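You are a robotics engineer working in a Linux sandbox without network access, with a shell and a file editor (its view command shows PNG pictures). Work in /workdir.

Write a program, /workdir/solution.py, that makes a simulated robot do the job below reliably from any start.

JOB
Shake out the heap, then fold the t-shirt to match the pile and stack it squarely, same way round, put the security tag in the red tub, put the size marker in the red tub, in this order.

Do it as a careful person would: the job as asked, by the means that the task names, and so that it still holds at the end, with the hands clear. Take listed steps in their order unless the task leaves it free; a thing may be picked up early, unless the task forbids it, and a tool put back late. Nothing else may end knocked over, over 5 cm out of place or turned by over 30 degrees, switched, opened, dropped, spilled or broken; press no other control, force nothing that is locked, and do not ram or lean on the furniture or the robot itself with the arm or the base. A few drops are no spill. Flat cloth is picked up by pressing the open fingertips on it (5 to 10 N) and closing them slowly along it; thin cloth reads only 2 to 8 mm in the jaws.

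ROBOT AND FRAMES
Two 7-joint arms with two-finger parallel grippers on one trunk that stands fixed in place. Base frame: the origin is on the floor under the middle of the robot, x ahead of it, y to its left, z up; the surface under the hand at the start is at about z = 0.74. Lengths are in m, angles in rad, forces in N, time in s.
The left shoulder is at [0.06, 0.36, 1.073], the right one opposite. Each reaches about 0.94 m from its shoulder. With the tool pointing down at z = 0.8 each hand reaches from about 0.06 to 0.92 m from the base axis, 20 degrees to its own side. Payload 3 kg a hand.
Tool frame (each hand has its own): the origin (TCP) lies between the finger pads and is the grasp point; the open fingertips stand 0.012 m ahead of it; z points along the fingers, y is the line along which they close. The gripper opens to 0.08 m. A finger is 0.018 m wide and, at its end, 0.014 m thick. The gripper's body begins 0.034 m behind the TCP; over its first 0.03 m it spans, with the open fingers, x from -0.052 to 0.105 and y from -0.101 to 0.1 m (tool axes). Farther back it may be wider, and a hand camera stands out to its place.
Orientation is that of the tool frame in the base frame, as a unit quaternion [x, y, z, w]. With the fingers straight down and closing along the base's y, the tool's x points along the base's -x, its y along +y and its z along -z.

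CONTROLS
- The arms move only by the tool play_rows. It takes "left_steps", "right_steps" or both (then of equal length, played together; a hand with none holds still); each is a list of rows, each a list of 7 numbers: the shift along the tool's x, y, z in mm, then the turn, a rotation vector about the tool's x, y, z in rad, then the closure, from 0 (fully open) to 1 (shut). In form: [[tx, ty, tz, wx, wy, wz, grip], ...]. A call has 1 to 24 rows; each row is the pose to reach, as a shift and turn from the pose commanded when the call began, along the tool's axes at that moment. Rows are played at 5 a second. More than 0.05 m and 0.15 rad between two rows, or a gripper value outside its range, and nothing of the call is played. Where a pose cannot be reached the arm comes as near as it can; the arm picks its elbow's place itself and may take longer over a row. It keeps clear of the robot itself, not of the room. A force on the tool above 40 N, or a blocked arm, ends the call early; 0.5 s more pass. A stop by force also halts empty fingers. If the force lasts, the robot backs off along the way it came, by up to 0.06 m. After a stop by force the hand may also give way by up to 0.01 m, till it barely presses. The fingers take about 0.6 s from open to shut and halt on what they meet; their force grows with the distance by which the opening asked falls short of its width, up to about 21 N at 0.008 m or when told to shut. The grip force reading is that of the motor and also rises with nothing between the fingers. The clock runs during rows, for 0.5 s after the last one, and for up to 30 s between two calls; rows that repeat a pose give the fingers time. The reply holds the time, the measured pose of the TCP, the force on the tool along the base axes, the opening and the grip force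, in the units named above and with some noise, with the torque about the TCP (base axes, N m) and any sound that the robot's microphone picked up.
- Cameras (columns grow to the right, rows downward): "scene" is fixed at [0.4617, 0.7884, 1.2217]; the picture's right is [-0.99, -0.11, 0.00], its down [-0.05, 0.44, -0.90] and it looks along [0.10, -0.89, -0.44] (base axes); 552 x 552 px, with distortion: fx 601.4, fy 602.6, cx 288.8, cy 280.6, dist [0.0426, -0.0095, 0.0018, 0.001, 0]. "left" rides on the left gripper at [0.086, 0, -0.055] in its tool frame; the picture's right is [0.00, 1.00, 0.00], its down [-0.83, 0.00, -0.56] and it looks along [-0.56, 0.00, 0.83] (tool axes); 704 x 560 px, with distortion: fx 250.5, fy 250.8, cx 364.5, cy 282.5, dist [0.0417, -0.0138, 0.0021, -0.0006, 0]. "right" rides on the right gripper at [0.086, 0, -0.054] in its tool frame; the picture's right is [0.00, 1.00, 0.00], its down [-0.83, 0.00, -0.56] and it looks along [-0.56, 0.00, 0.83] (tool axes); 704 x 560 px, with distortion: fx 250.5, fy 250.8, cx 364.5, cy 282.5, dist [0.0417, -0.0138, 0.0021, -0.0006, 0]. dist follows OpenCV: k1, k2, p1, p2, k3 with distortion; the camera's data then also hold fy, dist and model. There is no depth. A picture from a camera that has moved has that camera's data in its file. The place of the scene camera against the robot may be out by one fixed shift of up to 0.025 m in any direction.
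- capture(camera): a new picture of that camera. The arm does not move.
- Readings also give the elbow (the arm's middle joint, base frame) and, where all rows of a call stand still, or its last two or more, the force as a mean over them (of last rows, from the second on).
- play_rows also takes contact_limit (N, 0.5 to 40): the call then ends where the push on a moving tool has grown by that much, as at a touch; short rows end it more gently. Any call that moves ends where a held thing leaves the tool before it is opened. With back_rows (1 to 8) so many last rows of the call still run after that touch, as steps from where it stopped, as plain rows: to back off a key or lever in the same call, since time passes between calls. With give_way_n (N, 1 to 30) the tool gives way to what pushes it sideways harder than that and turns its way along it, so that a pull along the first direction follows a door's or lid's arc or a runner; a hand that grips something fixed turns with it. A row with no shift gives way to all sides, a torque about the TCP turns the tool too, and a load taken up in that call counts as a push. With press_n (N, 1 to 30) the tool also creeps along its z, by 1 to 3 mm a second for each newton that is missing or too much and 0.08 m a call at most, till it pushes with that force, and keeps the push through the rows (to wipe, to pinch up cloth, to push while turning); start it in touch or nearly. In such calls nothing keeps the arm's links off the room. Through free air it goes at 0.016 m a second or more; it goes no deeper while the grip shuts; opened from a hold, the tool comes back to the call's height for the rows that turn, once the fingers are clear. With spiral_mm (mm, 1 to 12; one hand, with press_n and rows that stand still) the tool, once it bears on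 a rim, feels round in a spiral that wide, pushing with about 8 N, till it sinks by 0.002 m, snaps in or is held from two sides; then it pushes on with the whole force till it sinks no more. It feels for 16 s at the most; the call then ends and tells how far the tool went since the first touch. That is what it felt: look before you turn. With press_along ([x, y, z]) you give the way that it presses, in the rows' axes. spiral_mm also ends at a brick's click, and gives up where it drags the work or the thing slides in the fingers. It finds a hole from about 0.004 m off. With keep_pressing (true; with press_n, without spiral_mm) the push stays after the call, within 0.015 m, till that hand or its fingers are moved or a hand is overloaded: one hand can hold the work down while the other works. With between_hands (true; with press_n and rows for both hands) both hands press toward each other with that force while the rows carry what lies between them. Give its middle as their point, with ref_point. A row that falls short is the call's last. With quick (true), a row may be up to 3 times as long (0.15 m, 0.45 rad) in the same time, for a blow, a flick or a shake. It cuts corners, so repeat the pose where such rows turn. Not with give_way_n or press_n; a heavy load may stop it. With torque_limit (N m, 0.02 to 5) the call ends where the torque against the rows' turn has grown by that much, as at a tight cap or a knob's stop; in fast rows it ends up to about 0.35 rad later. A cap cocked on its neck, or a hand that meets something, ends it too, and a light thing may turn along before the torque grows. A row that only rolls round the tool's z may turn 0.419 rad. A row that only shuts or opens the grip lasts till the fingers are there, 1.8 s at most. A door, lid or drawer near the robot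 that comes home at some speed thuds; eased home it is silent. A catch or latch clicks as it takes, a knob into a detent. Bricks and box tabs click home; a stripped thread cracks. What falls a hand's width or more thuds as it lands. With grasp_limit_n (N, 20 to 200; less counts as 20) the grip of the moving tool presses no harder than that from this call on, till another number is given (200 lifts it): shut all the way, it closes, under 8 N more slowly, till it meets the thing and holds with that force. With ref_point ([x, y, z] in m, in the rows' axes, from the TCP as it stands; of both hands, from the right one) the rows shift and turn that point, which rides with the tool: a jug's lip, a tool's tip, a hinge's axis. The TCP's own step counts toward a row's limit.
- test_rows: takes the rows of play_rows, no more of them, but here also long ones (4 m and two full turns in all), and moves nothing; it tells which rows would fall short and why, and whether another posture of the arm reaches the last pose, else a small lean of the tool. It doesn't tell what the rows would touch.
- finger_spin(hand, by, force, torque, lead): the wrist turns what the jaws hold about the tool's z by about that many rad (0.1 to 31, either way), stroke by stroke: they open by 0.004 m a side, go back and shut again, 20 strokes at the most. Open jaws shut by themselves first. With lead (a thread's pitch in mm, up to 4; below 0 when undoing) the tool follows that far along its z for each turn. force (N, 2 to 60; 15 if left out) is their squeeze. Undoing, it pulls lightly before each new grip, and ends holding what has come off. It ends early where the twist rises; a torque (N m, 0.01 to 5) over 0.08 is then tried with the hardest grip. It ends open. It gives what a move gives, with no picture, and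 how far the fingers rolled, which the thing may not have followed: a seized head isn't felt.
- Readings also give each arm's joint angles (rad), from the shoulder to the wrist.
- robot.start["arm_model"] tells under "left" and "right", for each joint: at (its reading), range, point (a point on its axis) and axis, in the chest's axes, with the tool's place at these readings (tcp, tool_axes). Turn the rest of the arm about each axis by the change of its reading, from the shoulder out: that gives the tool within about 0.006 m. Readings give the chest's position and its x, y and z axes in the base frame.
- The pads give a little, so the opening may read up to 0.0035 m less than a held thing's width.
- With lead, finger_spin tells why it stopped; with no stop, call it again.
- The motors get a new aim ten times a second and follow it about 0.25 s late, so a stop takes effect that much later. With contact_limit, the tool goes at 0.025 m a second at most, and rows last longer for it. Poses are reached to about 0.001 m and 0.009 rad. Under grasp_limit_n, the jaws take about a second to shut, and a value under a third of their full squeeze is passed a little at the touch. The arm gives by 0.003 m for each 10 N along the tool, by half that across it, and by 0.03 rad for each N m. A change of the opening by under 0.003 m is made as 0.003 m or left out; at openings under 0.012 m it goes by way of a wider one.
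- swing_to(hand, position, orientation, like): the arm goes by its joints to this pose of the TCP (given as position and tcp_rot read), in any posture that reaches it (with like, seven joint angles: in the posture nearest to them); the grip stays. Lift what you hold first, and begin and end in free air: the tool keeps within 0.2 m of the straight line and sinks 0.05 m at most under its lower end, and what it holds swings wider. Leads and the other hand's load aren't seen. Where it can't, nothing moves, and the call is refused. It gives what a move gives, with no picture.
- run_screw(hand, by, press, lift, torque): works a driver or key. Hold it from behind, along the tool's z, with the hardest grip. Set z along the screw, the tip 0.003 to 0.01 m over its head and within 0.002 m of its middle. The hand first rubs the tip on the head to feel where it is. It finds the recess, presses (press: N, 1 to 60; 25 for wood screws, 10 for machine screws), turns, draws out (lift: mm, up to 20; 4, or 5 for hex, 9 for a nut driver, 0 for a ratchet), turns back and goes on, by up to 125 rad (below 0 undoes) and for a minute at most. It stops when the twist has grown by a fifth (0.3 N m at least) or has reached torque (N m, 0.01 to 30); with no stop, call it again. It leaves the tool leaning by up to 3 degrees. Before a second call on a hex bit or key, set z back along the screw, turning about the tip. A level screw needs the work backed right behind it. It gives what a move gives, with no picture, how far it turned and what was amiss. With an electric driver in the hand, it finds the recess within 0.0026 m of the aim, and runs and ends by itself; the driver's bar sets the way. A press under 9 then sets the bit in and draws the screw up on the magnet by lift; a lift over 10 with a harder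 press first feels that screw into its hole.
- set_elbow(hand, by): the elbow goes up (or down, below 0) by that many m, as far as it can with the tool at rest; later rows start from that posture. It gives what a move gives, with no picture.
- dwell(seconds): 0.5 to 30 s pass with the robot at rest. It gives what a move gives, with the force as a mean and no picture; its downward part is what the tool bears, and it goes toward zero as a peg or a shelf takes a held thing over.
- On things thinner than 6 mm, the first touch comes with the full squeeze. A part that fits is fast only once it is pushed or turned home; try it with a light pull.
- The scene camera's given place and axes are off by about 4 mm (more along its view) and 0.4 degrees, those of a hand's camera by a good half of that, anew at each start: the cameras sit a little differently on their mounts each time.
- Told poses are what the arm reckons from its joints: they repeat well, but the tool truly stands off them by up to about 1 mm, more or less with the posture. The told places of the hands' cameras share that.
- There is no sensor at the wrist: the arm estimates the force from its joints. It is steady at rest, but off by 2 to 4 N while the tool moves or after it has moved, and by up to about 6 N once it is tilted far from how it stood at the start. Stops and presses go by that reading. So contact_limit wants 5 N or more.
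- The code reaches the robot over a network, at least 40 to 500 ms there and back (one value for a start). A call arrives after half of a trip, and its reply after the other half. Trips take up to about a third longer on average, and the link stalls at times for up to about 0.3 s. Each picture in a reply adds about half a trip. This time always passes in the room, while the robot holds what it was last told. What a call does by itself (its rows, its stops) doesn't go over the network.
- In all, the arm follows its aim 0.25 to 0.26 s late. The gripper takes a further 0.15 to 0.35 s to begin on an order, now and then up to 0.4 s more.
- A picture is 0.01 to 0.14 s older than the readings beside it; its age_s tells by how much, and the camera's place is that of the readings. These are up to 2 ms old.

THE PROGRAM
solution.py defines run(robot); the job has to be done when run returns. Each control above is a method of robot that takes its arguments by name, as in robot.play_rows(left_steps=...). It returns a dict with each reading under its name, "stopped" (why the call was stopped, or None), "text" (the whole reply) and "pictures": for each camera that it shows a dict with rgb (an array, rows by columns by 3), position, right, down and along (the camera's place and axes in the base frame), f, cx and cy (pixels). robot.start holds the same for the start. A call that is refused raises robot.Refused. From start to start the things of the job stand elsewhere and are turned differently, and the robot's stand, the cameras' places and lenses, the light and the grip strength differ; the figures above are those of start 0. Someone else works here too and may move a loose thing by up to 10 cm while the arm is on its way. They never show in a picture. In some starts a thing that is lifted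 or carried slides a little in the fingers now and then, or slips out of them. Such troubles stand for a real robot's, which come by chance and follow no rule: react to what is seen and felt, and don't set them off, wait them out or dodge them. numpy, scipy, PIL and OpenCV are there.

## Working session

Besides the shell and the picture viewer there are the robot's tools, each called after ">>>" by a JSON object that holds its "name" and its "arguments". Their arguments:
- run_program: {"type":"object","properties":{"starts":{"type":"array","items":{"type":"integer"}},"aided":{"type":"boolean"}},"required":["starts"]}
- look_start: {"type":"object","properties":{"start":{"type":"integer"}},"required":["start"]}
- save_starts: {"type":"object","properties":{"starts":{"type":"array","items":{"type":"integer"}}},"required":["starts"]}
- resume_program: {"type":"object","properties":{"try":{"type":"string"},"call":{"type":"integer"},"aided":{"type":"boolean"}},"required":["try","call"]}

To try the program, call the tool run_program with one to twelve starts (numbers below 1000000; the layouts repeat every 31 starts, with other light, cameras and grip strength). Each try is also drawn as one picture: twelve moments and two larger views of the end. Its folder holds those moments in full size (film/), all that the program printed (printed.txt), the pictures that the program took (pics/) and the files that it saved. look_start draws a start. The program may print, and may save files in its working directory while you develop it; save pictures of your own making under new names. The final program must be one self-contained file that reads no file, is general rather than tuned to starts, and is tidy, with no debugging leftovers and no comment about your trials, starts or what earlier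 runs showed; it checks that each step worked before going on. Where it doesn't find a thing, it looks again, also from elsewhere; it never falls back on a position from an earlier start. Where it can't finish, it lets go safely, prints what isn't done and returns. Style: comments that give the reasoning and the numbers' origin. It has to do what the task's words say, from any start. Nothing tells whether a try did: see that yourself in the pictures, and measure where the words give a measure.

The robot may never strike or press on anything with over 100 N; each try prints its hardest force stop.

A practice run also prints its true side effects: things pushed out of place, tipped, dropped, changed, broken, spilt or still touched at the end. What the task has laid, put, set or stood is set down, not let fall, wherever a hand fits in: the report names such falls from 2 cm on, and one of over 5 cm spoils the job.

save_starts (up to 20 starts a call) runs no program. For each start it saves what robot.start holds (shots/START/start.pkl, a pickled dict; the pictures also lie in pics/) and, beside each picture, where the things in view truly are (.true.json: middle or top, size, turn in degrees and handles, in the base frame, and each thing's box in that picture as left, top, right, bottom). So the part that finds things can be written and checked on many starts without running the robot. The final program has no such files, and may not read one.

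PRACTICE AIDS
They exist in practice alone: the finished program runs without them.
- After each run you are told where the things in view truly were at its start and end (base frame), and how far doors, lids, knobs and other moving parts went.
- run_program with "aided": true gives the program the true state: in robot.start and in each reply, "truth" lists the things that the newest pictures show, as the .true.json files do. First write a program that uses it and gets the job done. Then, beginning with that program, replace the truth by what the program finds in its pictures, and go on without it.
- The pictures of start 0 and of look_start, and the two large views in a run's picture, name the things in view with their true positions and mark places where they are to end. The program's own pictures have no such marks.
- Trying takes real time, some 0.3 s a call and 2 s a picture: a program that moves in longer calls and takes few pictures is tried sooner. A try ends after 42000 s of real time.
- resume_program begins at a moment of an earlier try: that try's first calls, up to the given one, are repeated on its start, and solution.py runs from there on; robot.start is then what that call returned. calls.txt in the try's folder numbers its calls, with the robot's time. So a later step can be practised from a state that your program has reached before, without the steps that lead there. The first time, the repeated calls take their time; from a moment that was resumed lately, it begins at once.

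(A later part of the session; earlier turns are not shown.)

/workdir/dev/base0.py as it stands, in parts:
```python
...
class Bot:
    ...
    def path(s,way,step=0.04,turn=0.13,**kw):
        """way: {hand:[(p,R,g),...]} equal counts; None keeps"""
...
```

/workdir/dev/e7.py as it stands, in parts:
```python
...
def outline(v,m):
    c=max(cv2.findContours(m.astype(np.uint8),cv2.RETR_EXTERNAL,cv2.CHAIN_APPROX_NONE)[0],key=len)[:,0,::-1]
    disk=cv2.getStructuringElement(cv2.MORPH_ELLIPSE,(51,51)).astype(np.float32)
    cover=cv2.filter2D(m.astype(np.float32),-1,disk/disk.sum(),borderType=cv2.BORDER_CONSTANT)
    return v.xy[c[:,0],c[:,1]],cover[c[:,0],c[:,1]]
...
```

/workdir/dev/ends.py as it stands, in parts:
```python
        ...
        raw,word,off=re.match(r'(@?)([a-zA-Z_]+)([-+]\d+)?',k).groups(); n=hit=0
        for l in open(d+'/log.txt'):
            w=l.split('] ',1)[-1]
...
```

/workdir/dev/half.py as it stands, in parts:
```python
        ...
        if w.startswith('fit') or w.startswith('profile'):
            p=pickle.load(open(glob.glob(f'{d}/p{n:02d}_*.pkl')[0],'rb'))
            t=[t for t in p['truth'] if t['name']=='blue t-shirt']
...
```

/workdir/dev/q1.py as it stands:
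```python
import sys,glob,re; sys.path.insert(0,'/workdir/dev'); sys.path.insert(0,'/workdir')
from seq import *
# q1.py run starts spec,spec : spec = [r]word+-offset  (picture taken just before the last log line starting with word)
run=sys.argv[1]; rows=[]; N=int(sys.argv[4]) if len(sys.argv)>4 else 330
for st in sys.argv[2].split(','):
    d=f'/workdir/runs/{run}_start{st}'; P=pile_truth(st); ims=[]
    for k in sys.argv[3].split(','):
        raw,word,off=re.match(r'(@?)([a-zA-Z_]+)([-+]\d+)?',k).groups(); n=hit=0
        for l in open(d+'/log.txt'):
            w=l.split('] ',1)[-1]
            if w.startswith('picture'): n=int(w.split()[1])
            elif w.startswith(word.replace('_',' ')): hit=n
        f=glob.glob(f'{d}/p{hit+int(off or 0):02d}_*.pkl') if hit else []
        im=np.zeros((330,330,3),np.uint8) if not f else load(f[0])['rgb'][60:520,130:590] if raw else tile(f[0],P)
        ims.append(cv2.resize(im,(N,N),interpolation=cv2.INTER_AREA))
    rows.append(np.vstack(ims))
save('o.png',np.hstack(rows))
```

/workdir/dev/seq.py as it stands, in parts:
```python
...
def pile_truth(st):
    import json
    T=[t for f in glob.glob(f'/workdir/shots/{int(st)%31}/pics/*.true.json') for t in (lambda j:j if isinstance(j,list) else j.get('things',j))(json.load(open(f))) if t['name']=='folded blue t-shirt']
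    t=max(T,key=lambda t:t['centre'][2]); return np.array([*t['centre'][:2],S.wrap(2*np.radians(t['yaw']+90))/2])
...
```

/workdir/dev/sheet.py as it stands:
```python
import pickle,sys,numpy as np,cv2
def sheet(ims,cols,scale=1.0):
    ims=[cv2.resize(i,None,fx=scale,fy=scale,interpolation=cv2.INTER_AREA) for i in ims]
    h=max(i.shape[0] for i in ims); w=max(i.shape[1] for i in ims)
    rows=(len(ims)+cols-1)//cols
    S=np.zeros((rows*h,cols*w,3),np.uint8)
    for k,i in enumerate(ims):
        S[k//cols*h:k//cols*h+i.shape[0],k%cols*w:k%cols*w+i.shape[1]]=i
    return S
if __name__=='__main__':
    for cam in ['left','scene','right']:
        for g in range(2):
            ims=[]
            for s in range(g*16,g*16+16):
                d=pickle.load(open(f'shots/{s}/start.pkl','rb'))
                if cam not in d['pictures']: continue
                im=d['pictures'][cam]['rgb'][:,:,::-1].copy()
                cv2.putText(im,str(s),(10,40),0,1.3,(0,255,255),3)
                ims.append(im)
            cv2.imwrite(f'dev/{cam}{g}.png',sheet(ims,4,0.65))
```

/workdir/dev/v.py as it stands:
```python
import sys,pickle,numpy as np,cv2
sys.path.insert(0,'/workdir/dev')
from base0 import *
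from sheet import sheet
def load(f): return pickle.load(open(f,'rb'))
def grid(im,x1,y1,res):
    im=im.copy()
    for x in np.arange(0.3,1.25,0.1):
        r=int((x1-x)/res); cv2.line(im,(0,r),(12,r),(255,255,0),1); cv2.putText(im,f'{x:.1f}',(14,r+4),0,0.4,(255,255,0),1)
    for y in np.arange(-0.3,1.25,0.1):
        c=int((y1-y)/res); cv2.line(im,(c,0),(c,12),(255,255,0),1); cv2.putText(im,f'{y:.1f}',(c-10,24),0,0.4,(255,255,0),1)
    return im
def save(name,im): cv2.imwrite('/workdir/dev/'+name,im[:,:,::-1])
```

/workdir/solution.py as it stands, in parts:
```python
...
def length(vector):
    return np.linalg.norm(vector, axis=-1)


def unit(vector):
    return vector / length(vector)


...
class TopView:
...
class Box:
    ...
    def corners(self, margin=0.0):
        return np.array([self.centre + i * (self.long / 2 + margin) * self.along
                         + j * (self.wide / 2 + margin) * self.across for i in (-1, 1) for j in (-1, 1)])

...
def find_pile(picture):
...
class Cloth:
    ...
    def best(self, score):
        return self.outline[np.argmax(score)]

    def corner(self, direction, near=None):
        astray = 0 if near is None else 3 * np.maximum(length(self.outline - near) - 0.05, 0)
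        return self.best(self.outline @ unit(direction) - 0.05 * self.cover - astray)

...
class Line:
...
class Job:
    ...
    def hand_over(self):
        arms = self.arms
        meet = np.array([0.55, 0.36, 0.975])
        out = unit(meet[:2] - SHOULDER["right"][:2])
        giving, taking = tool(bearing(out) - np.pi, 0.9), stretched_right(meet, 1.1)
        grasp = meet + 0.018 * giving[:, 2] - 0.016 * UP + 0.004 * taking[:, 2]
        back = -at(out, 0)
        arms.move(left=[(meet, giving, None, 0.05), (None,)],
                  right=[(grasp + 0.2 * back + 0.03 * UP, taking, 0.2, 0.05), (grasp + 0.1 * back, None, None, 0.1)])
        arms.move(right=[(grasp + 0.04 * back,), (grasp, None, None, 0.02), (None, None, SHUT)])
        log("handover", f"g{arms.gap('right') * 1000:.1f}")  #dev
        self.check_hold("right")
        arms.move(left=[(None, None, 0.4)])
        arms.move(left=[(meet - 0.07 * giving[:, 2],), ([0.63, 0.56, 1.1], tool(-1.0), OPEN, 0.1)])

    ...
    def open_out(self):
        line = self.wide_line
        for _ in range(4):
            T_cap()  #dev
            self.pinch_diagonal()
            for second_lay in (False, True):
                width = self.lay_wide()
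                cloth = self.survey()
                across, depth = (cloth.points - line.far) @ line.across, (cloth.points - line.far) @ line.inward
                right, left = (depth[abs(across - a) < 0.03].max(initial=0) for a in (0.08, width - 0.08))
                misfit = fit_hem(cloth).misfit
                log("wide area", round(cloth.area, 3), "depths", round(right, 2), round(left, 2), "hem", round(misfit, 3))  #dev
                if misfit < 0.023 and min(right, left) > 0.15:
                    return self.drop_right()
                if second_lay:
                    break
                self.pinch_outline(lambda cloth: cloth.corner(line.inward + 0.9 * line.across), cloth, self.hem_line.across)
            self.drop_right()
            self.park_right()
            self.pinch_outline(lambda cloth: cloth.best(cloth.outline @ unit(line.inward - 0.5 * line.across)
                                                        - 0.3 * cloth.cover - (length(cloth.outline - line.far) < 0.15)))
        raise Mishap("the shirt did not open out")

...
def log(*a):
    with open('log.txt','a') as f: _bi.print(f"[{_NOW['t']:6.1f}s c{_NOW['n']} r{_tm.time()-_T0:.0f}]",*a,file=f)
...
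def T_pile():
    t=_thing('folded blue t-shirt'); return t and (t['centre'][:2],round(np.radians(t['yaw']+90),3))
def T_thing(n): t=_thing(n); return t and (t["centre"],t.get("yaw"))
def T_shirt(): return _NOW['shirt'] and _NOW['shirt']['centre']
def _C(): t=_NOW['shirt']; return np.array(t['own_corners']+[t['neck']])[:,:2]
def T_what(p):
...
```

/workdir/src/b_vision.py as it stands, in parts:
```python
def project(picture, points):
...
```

View /workdir/dev/o1.png

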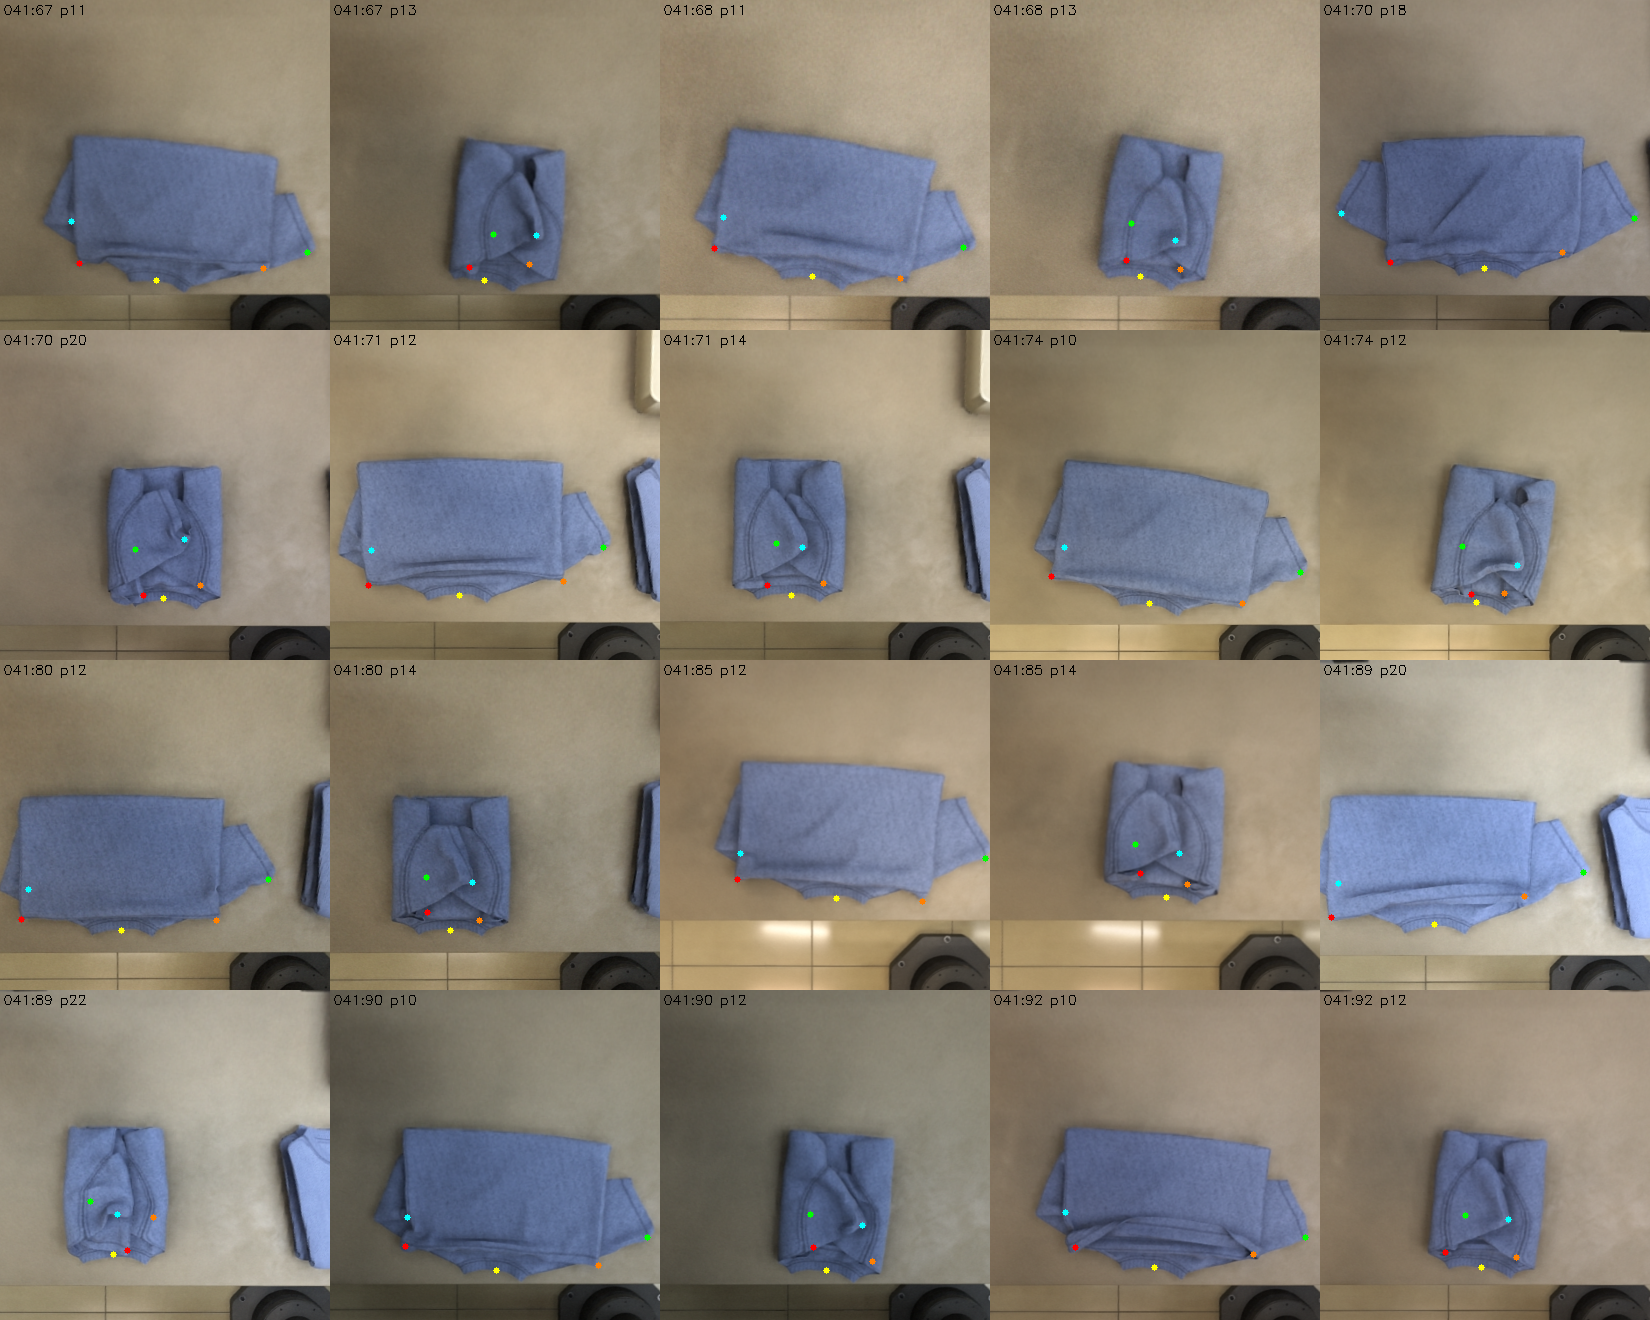

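View /workdir/dev/o.png

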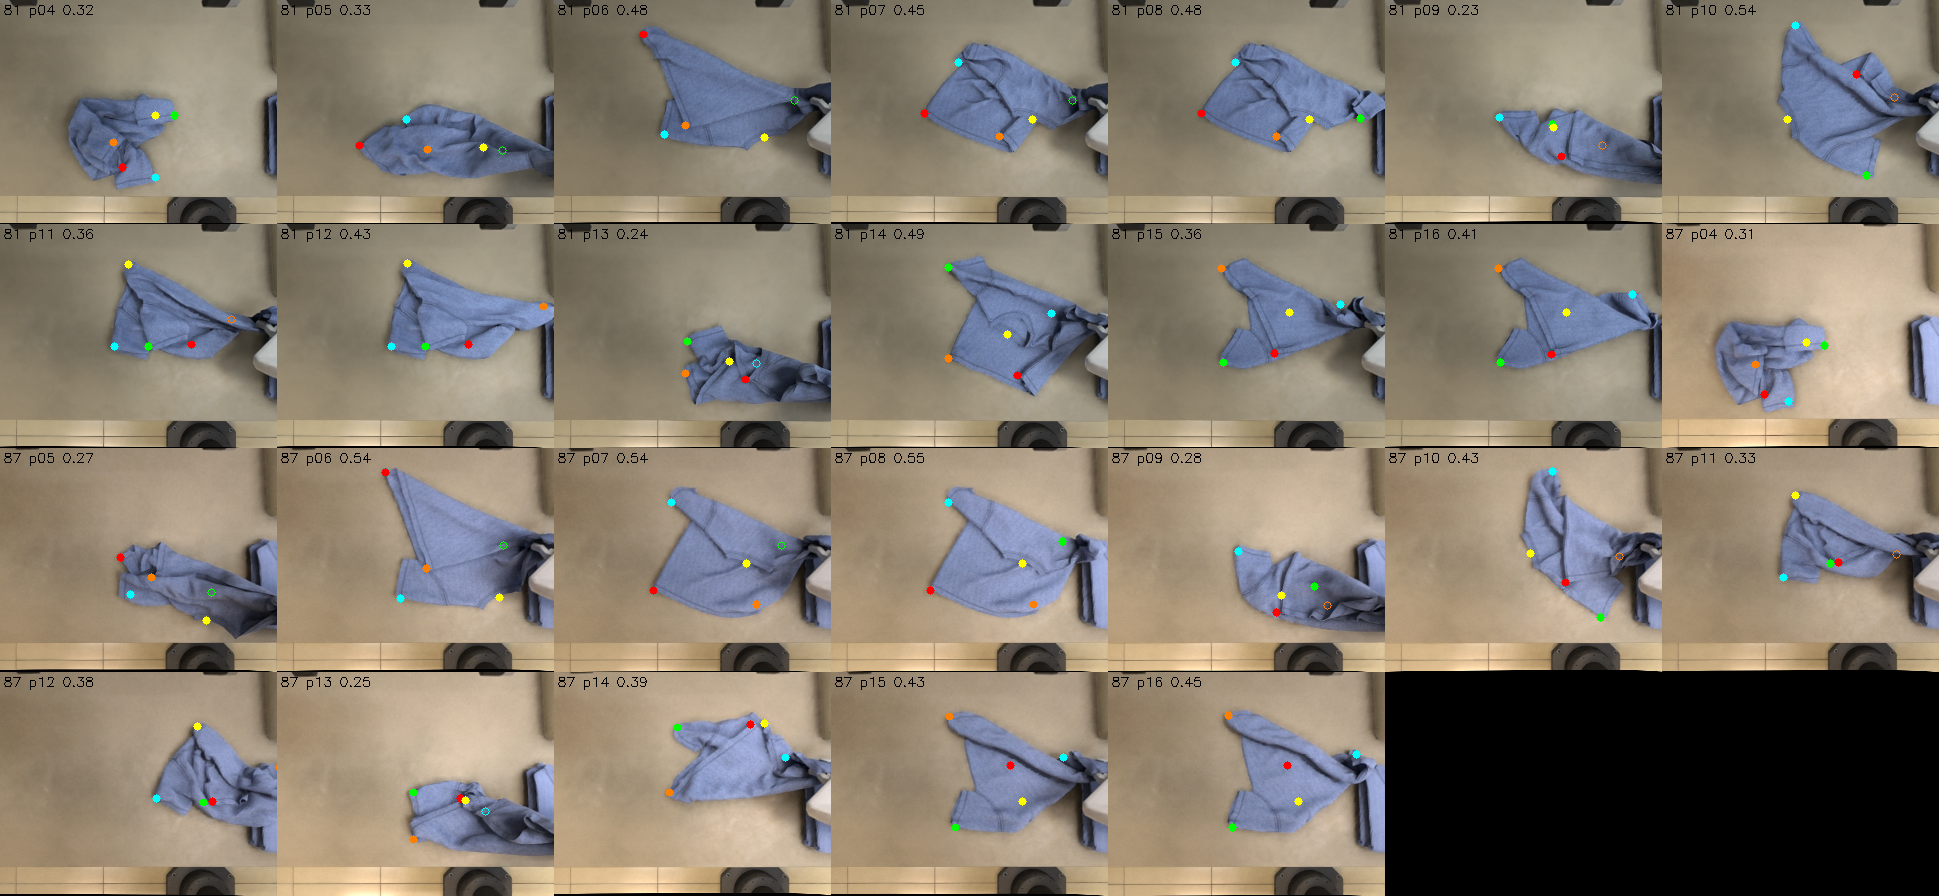

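```bash
cd /workdir && cat > dev/lays.py <<'E'
import sys,glob,re,pickle,numpy as np
sys.path.insert(0,'/workdir')
from solution import *
def pic(d,n): return pickle.load(open(glob.glob(f'{d}/p{n:02d}_*.pkl')[0],'rb'))
for d in sorted(sum([glob.glob(f'/workdir/runs/{r}_start*') for r in sys.argv[1].split(',')],[])):
    n=0; hist=[]; pile=None; out=''
    edge=0.47 if int(d.split('start')[1])%31==23 else 0.42
    L=Line([0.665,0.24],2.741,-max(edge-0.425,0)/0.72,drift=0.08)
    for l in open(d+'/log.txt'):
        w=l.split('] ',1)[-1].strip()
        if w.startswith('picture'): n=int(w.split()[1])
        elif w.startswith('pile') and pile is None: pile=find_pile(pic(d,n))
        elif w.startswith('pinch l'): hist.append(w.split()[2]+'g'+w.split()[3][1:])
        elif w.startswith('handover'): out+=' ||R='+hist[-1]
        elif w.startswith('wide area'):
            p=pic(d,n); c=Cloth(p,pile,edge); t=[t for t in p['truth'] if t['name']=='blue t-shirt'][0]
            C=np.array(t['own_corners']+[t['neck']])[:,:2]
            hem=float(w.split()[-1])
            if hem<0.023 and min(map(float,w.split()[4:6]))>0.15: out+=f' L={hist[-1]} OK'; continue
            D=c.corner(L.inward+0.3*L.across); dist=length(C-D); k=dist.argmin()
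            out+=f" L={hist[-1]} D={['h0','h1','s2','s3','n'][k]}:{dist[k]*100:.0f}@{(D-L.far)@L.across:.2f}"
    print(d[-11:].replace('_start',':').strip('/'),out)
E
python3 dev/lays.py 036,039,040,041
```

```text
036:0  ||R=s3:1g3.1 L=h1:2g4.1 D=s2:1@0.32 L=s2:0g2.4 OK
036:1  ||R=s2:1g2.0 L=s3:1/h0:4g4.5 OK
036:11  ||R=s2:1/n:6g1.4 L=s3:1g2.4 OK
036:14  ||R=s2:0g2.1 L=h0:0g3.8 D=s3:1@0.31 L=s3:1g1.8 OK
036:16  ||R=s3:0g2.4 L=s2:1/h1:6g2.4 OK
036:2  ||R=s3:0g2.2 L=h1:1g3.1 D=s2:1@0.31 L=s2:1g2.4 OK
036:20  ||R=s3:1/n:7g2.2 L=h1:1g2.9 D=s2:1@0.32 L=s2:1g2.0 OK
036:26  ||R=s2:1/n:6g2.4 L=s3:1g3.7 OK
036:3  ||R=s2:1/n:5g3.3 L=h0:0g3.0 D=s3:1@0.29 L=s3:1g2.2 OK
036:5  ||R=s3:1/h0:7g3.4 L=h1:2g3.3 D=s2:1@0.26 L=s2:1g2.1 OK
036:7  ||R=s3:0g2.3 L=h1:2g4.0 D=s2:1@0.30 L=s2:1g2.6 OK
036:9  ||R=s3:1/h0:7g3.2 L=h1:6g3.8 D=s2:1@0.28
039:32  ||R=s3:0g3.4 L=h1:3g3.8 D=s2:0@0.26 L=s2:1g3.0 OK ||R=s2:1g3.4 L=h0:1g3.8 D=s3:1@0.30 L=s3:0g3.4 OK
039:34  ||R=s3:0/h0:6g3.8 L=h1:7g2.5 D=s2:1@0.27 ||R=n:4g2.1 L=h0:4/h1:6g3.0 D=h1:6@0.28 ||R=s3:8g3.0 L=h1:1g2.7 D=s2:1@0.20
039:35  ||R=s3:1g2.6 L=h1:3g2.6 D=s2:1@0.29 ||R=n:5g2.2 L=h1:0/h0:2g3.2 D=h0:2@0.32 L=h0:1g2.9 D=h1:5@0.26 ||R=s3:0g2.9 L=h1:1/s2:7g3.8 D=s2:1@0.32 L=s2:0g2.6 OK
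039:38  ||R=s3:1/n:7g2.9 L=s2:0/h1:6g4.1 OK ||R=s2:1g2.4 L=h0:1g3.1 D=s3:1@0.30 L=s3:0g2.6 OK
039:42  ||R=s3:1g2.8 L=h1:1g3.9 D=s2:2@0.31 L=s2:0g3.1 OK ||R=s2:2g3.6 L=h0:1/s3:1g3.6 D=s3:1@0.24
039:44  ||R=s2:1/n:6g4.0 L=s3:1/h0:5g2.5 OK
039:45  ||R=s2:1/n:6g2.8 L=h0:1g3.5 D=s3:1@0.28 ||R=n:4g2.2 L=h1:2/h0:5g3.1 D=h1:1@0.33 L=h1:1g3.1 D=h0:1@0.29 ||R=n:1/s3:7g2.1 L=h1:0g4.2 D=h0:1@0.28 L=h0:1g2.9 D=h1:3@0.29
039:47  ||R=s3:0g2.5 L=s2:1g3.1 OK ||R=s2:1g4.0 L=h0:1g3.4 D=s3:1@0.28 ||R=s3:2g3.1 L=h1:1g5.0 D=s2:1@0.24
039:54  ||R=s2:1/n:6g2.6 L=h0:2g4.0 D=s3:1@0.32 L=s3:0g4.0 OKTraceback (most recent call last):
  File "/workdir/dev/lays.py", line 11, in <module>
    if w.startswith('picture'): n=int(w.split()[1])
                                  ~~~^^^^^^^^^^^^^^
ValueError: invalid literal for int() with base 10: '='
```

```bash
cd /workdir && cat > dev/first.py <<'E'
import sys,glob,re,pickle,numpy as np
sys.path.insert(0,'/workdir'); sys.path.insert(0,'/workdir/dev')
from solution import *
from v import save
COL=[(255,0,0),(255,128,0),(0,255,0),(0,255,255),(255,255,0)]
def pic(d,n): return pickle.load(open(glob.glob(f'{d}/p{n:02d}_*.pkl')[0],'rb'))
ims=[]
for d in sorted(sum([glob.glob(f'/workdir/runs/{r}_start*') for r in sys.argv[1].split(',')],[])):
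    n=0; pile=None
    edge=0.47 if int(d.split('start')[1])%31==23 else 0.42
    for l in open(d+'/log.txt'):
        w=l.split('] ',1)[-1].strip()
        if w.startswith('picture'): n=int(w.split()[1])
        elif w.startswith('pile') and pile is None: pile=find_pile(pic(d,n))
        elif w.startswith('pinch l'):
            p=pic(d,n); c=Cloth(p,pile,edge); t=[t for t in p['truth'] or [] if t['name']=='blue t-shirt']
            start=np.array([0.56,min(pile.corners()[:,1].max()+0.06,0.3)]); rel=start+0.43*unit(np.array([0.1,1]))
            v=TopView(p,c.points.mean(0)-[0,0.03],(0.16,0.16),0.745,0.0014); im=v.rgb.astype(np.uint8).copy()
            px=lambda q:tuple(int(k) for k in ((np.array(q[:2])-v.xy[0,0])/v.cell)[::-1])
            for k,q in enumerate(t[0]['own_corners']+[t[0]['neck']] if t else []): cv2.circle(im,px(q),3,COL[k],-1)
            cv2.circle(im,px(c.best(0.5*c.outline[:,0]-c.cover-(length(c.outline-rel)<0.1))),6,(255,255,255),1)
            cv2.circle(im,px(c.best(-c.cover-(length(c.outline-rel)<0.1))),9,(0,0,0),1)
            im=im[::-1,::-1].copy(); cv2.putText(im,d[-11:].replace('_start',':').strip('/')+' '+w[8:],(3,14),0,0.4,(0,0,0),1); ims.append(im); break
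while len(ims)%8: ims.append(ims[0]*0)
save('o.png',np.vstack([np.hstack(ims[k:k+8]) for k in range(0,len(ims),8)]))
E
python3 dev/first.py 040,041
```

```text
(no output)
```

View /workdir/dev/o.png

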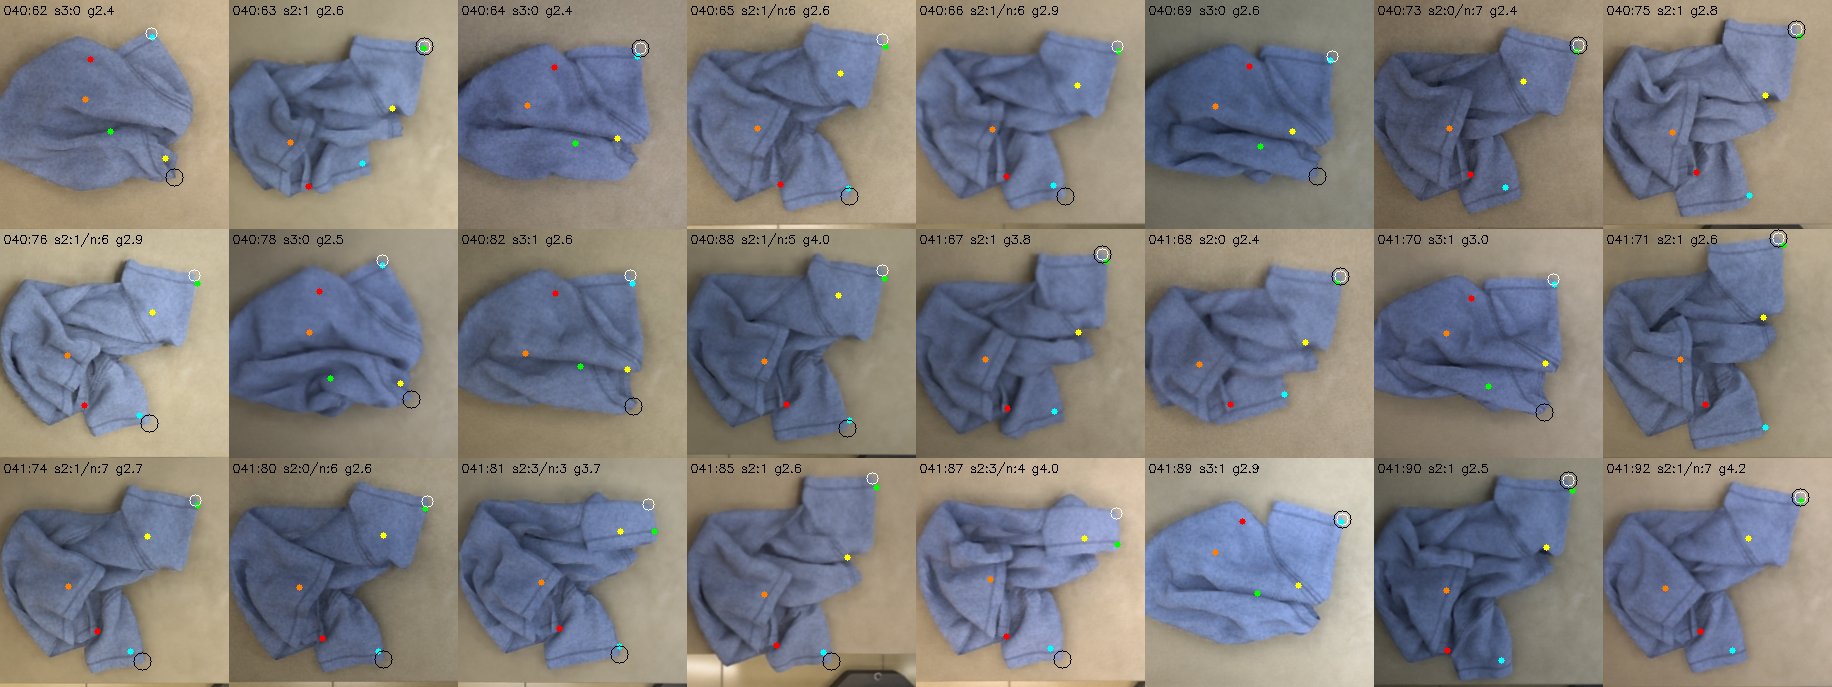

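```bash
cd /workdir && sed -i "s/if w.startswith('picture'): n=/if re.match(r'picture \\\\d',w): n=/" dev/lays.py && python3 dev/lays.py 040,041 | sed 's/g[0-9.]*//g'; python3 dev/lays.py 028,030,034 | sed 's/g[0-9.]*//g' | grep -v "^[^|]*||[^|]*OK$"; python3 dev/tp.py o.png 7 0.0026 041:67:6-9 041:90:5-7 041:70:5-14 041:89:12-15
```

```text
040:62  ||R=s3:0 L=h1:1/s2:6 D=s2:1@0.30 L=s2:1 OK
040:63  ||R=s2:1 L=s3:1/h0:3 OK
040:64  ||R=s3:0 L=s2:1/h1:5 OK
040:65  ||R=s2:1/n:6 L=s3:1/h0:4 OK
040:66  ||R=s2:1/n:6 L=s3:1/h0:2 OK
040:69  ||R=s3:0 L=h1:4/s2:6 D=s2:1@0.34 L=s2:0 OK
040:73  ||R=s2:0/n:7 L=s3:1/h0:5 OK
040:75  ||R=s2:1 L=s3:0 OK
040:76  ||R=s2:1/n:6 L=s3:1/h0:5 OK
040:78  ||R=s3:0 L=h1:1 D=s2:1@0.29 L=s2:0 OK
040:82  ||R=s3:1 L=h1:1 D=s2:1@0.31 L=s2:1 OK
040:88  ||R=s2:1/n:5 L=s3:1/h0:7 OK
041:67  ||R=s2:1 L=h0:2 D=s3:1@0.31 L=s3:1 OK
041:68  ||R=s2:0 L=s3:1/h0:7 OK
041:70  ||R=s3:1 L=h1:4 D=s2:0@0.34 L=s2:1 OK ||R=s2:3 L=h0:1/s3:7 D=s3:1@0.28 L=s3:0 OK
041:71  ||R=s2:1 L=s3:1/h0:7 OK
041:74  ||R=s2:1/n:7 L=s3:0/h0:7 OK
041:80  ||R=s2:0/n:6 L=s3:0 OK
041:81  ||R=s2:3/n:3 L=h0:1 D=s3:1@0.28 L=s3:0/h1:5 D=h0:0@0.33 ||R=h1:4 L=s3:1 D=n:5@0.22 L=n:4 D=s3:1@0.27 ||R=s2:2 L=s2:1 D=h1:1@0.25 L=h1:1 D=s2:1@0.27
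041:85  ||R=s2:1 L=s3:1/h0:1 OK
041:87  ||R=s2:3/n:4 L=h0:1 D=s3:1@0.24 L=s3:1 D=h0:0@0.29 ||R=h1:1 L=s3:0 D=n:4@0.19 L=n:3 D=s3:0@0.25 ||R=s2:5/s3:7 L=s2:0 D=h1:1@0.27 L=h1:1 D=s2:1@0.23
041:89  ||R=s3:1 L=s2:0/h1:7 OK ||R=s2:1 L=h0:2 D=s3:1@0.31 L=s3:1 OK
041:90  ||R=s2:1 L=s3:1/h0:2 OK
041:92  ||R=s2:1/n:7 L=s3:1 OK
028:13  ||R=s3:0 L=h1:4 D=s2:1@0.27 ||R=n:5 L=h0:0 D=s3:1@0.12 ||R=s3:1 L=h1:1 D=s2:1@0.32 L=s2:0 D=h1:0@0.33
028:14  ||R=s2:0 L=s3:1/h0:7 D=h0:1@0.35
028:18  ||R=s2:0/n:4 L=h0:2 D=s3:0@0.24 ||R=n:4 L=h1:1/h0:3 D=h1:3@0.34
028:2  ||R=n:2/s2:7 L=h0:1/h1:6 D=h1:0@0.29 L=h1:1 D=h0:4@0.33 ||R=s3:2/s2:7 L=h1:1/s2:7 D=s2:1@0.30 L=s2:0 D=h1:1@0.28
028:3  ||R=s3:0/h0:6 L=h1:3 D=s2:3@0.30 L=s2:1 D=h1:0@0.35
028:4  ||R=s2:1 L=s3:1/h0:3 D=h0:0@0.36
030:16  ||R=n:3/s2:5 L=h0:1 D=h1:2@0.28 L=h1:1 D=h0:4@0.32
030:20  ||R=n:5/s2:7 L=h0:1 D=h1:2@0.26 ||R=s2:1 L=h0:1 D=s3:2@0.27
030:23  ||R=h1:9 L=s2:1 D=h1:1@0.21 ||R=s3:1/h0:2 L=s2:0 OK
034:23  ||R=s3:0/h0:7 L=h1:4 D=s2:1@0.26 ||R=n:5 L=h0:0/h1:1 D=h0:4@0.29
034:24  ||R=n:2 L=h0:1/h1:5 D=h1:3@0.29 L=h1:1 D=h0:1@0.34
034:4  ||R=s3:0 L=h1:5 D=s2:1@0.28
034:9  ||R=s3:0 L=s2:1/h1:5 D=h1:4@0.35 L=h1:2 D=s2:1@0.33
```

View /workdir/dev/o.png

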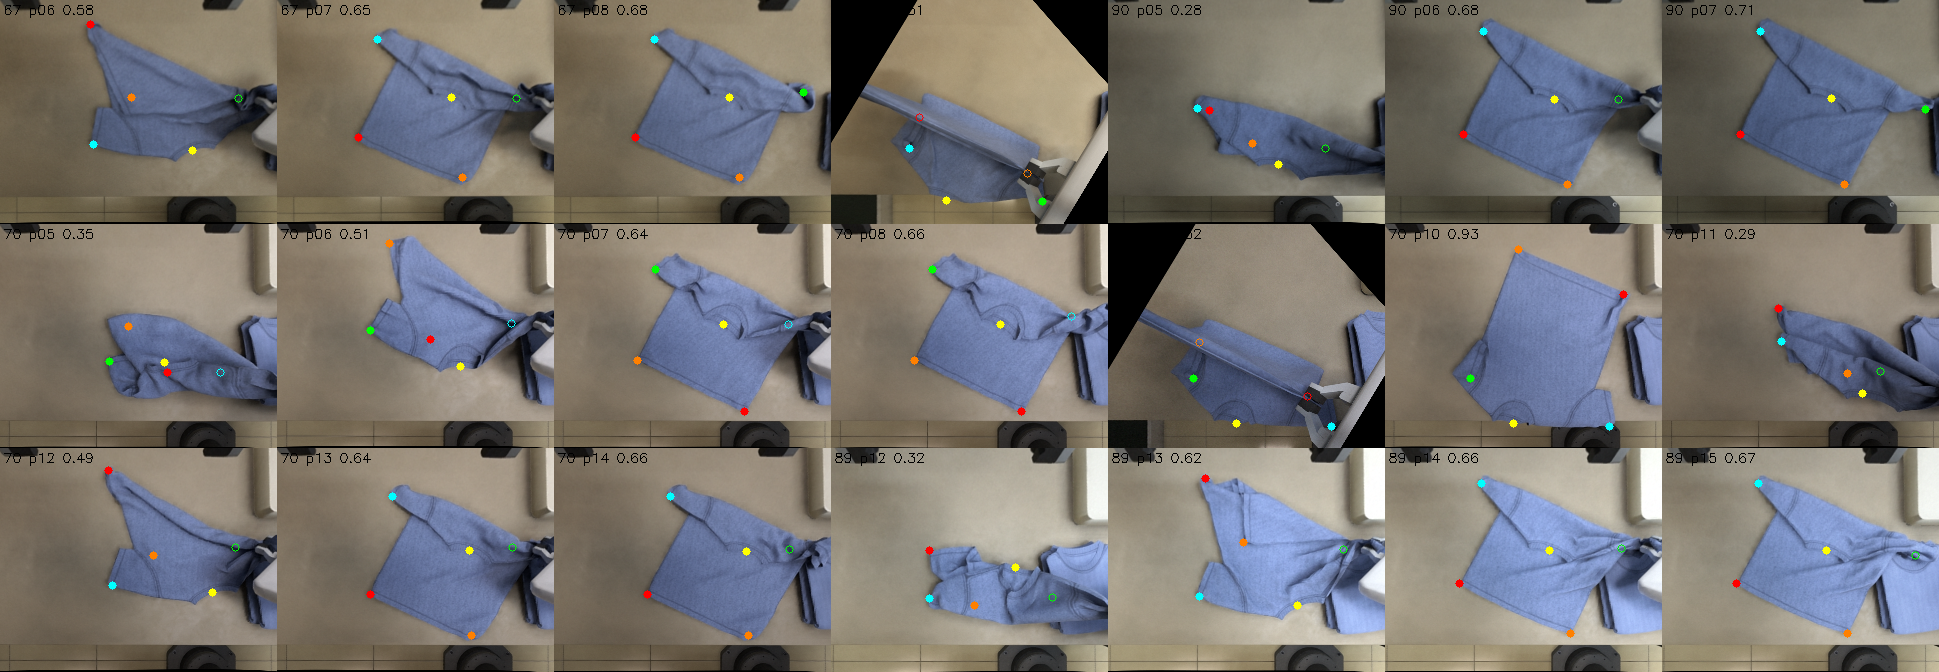

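```bash
cd /workdir && cat > dev/lays2.py <<'E'
import sys,glob,re,pickle,numpy as np,collections
sys.path.insert(0,'/workdir')
from solution import *
def pic(d,n): return pickle.load(open(glob.glob(f'{d}/p{n:02d}_*.pkl')[0],'rb'))
R=collections.defaultdict(list)
for d in sorted(sum([glob.glob(f'/workdir/runs/{r}_start*') for r in sys.argv[1].split(',')],[])):
    n=0; hist=[]; pile=None; first=False
    edge=0.47 if int(d.split('start')[1])%31==23 else 0.42
    L=Line([0.665,0.24],2.741,-max(edge-0.425,0)/0.72,drift=0.08)
    for l in open(d+'/log.txt'):
        w=l.split('] ',1)[-1].strip()
        if re.match(r'picture \d',w): n=int(w.split()[1])
        elif w.startswith('pile') and pile is None: pile=find_pile(pic(d,n))
        elif w.startswith('pinch l'): hist.append(w.split()[2])
        elif w.startswith('handover'): held=hist[-1]; first=True
        elif w.startswith('wide area') and first:
            first=False
            if float(w.split()[-1])<0.023: continue
            c=Cloth(pic(d,n),pile,edge); a,dp=(c.points-L.far)@L.across,(c.points-L.far)@L.inward
            R[held[0]].append(int(1000*(dp[a>0.19].max()-dp[a<0.15].max())))
for k in R: print(k,sorted(R[k]))
E
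python3 dev/lays2.py 028,030,034,036,039,040,041;  python3 dev/q1.py 041 85,80,74,67 @hang-3,@hang-2,@hang-1 330; sed -n '/packet/,/hang/p' runs/041_start85/log.txt | cut -c1-200; grep edge runs/041_start85/log.txt | head -1
```

```text
s [-8, -2, -1, 0, 6, 6, 7, 7, 8, 9, 9, 12, 12, 13, 16, 16, 17, 18, 19, 20, 20, 20, 21, 21, 22, 23, 23, 25, 26, 26, 27, 27, 29, 29, 29, 29, 31, 31, 31, 32, 32, 32, 33, 33, 34, 34, 36, 36, 36, 38, 39, 40, 46, 48, 54, 89]
n [-81, -72, -36, -20, -3, 7, 10, 38, 42, 56, 65]
h [-48, -19, 2]
[ 194.2s c85 r1470] packet 0.02 skew -0.06 size 0.205 0.184 off [0.099 0.035] edge 0.474
[ 200.2s c87 r1547] stroke [0.63 0.48] [-0.1  -0.03] 0.06
[ 201.8s c89 r1581] picture 17 left open 0.25 top 0.782
[ 201.8s c89 r1582] packet 0.042 skew -0.02 size 0.188 0.183 off [-0.003  0.003] edge 0.474
[ 214.8s c94 r1600] picture 18 left open 0.25 top 0.782
[ 218.1s c96 r1647] picture 19 left open 0.23 top 0.809
[ 221.6s c97 r1706] packet gaps 0.0029 0.0089
[ 228.4s c100 r1828] picture 20 scene open 0.11 top 1.053
[ 228.4s c100 r1828] hang {'own_corners': [[0.59, 0.097, 1.012], [0.542, -0.041, 1.043], [0.547, 0.039, 0.951], [0.507, 0.138, 0.89]]}
[   6.9s c7 r6] edge 0.4720000000000001
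```

View /workdir/dev/o.png

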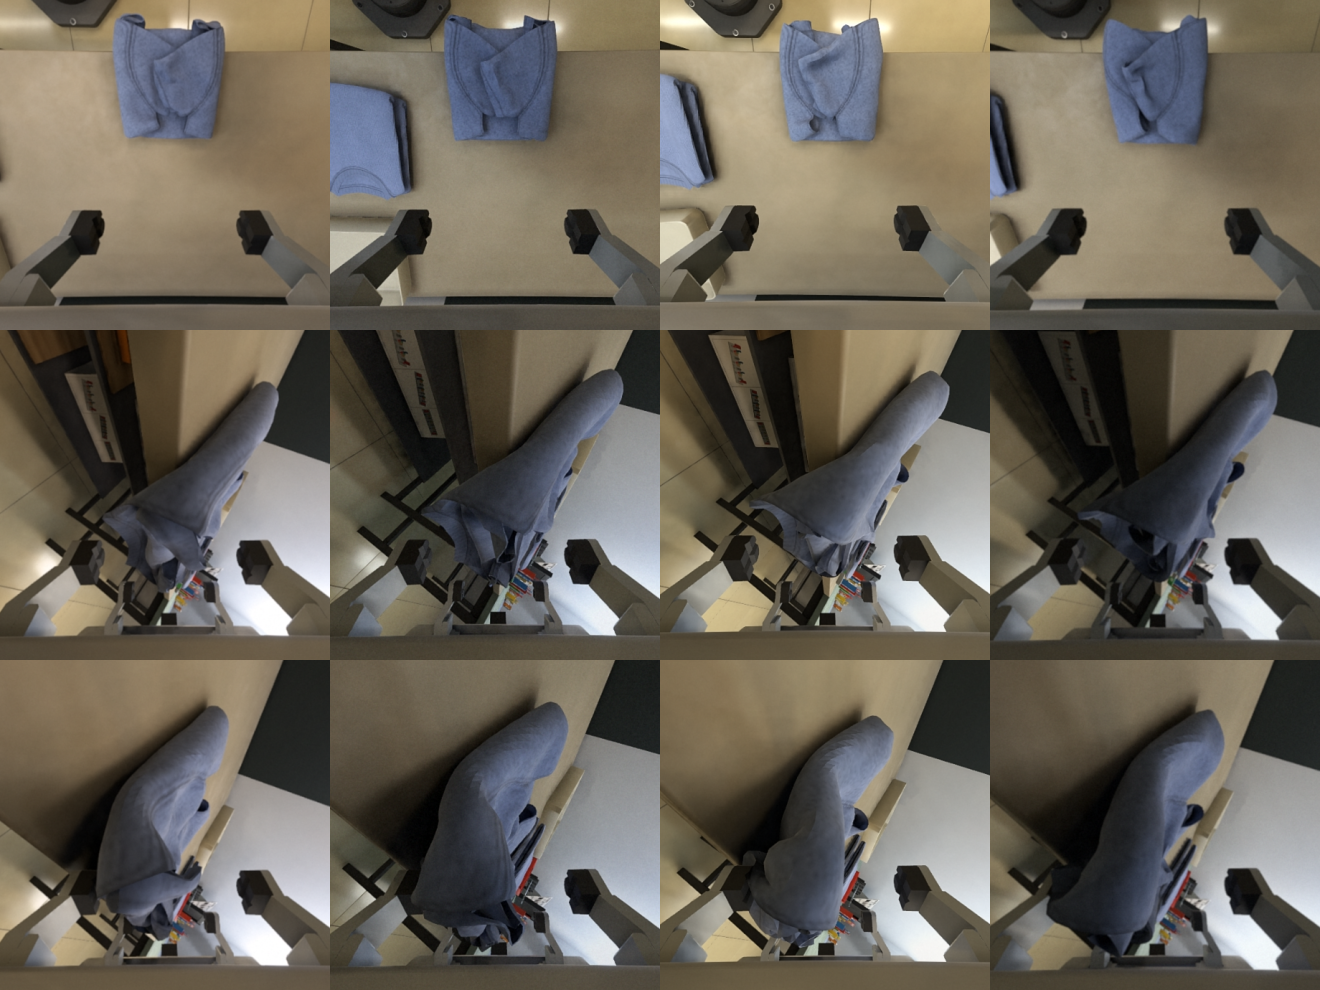

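```bash
cd /workdir && grep -h "^.*end {" runs/041_start*/log.txt | sed "s/.*'corners'//" ; ls runs/041_start67/film | tr '\n' ' '; python3 - <<'E'
import sys,glob; sys.path.insert(0,'dev'); sys.path.insert(0,'.')
from seq import *
ims=[]
for st in (67,68,71,74,80,89,90,92):
    f=sorted(glob.glob(f'runs/041_start{st}/p*_scene.pkl'))[-1]; p=load(f); P=pile_truth(st)
    c=np.array([*P[:2],0.79]); uv=S.project(p,c); h=int(p['f']*0.15/np.linalg.norm(c-p['position']))
    ims.append(cv2.resize(cv2.getRectSubPix(p['rgb'],(2*h,int(1.5*h)),tuple(map(float,uv))),(400,300),interpolation=cv2.INTER_CUBIC))
save('o.png',np.vstack([np.hstack(ims[:4]),np.hstack(ims[4:])]))
E
```

```text
: [[0.462, 0.014, 0.792], [0.649, -0.024, 0.794], [0.675, 0.159, 0.791], [0.471, 0.151, 0.8]], 'top_z': 0.822}
: [[0.483, 0.149, 0.794], [0.467, -0.015, 0.799], [0.66, -0.029, 0.794], [0.676, 0.153, 0.786]], 'top_z': 0.822}
: [[0.466, 0.262, 0.789], [0.488, 0.089, 0.798], [0.658, 0.101, 0.791], [0.645, 0.279, 0.796]], 'top_z': 0.834}
: [[0.492, 0.196, 0.809], [0.465, 0.037, 0.807], [0.648, 0.043, 0.798], [0.666, 0.203, 0.791]], 'top_z': 0.83}
: [[0.479, 0.105, 0.799], [0.649, 0.088, 0.801], [0.671, 0.274, 0.797], [0.494, 0.294, 0.783]], 'top_z': 0.83}
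: [[0.53, 0.166, 0.753], [0.535, -0.082, 0.785], [0.684, -0.088, 0.796], [0.675, 0.098, 0.791]], 'top_z': 0.833}
: [[0.465, 0.299, 0.799], [0.51, 0.121, 0.794], [0.66, 0.157, 0.79], [0.652, 0.294, 0.791]], 'top_z': 0.828}
: [[0.47, 0.154, 0.79], [0.473, -0.025, 0.789], [0.678, -0.001, 0.801], [0.655, 0.165, 0.798]], 'top_z': 0.829}
: [[0.463, 0.021, 0.794], [0.64, -0.007, 0.792], [0.658, 0.175, 0.8], [0.467, 0.189, 0.8]], 'top_z': 0.827}
00_0s.png 01_27s.png 02_46s.png 03_71s.png 04_90s.png 05_115s.png 06_137s.png 07_175s.png 08_206s.png 09_247s.png 10_274s.png 11_328s.png 
```

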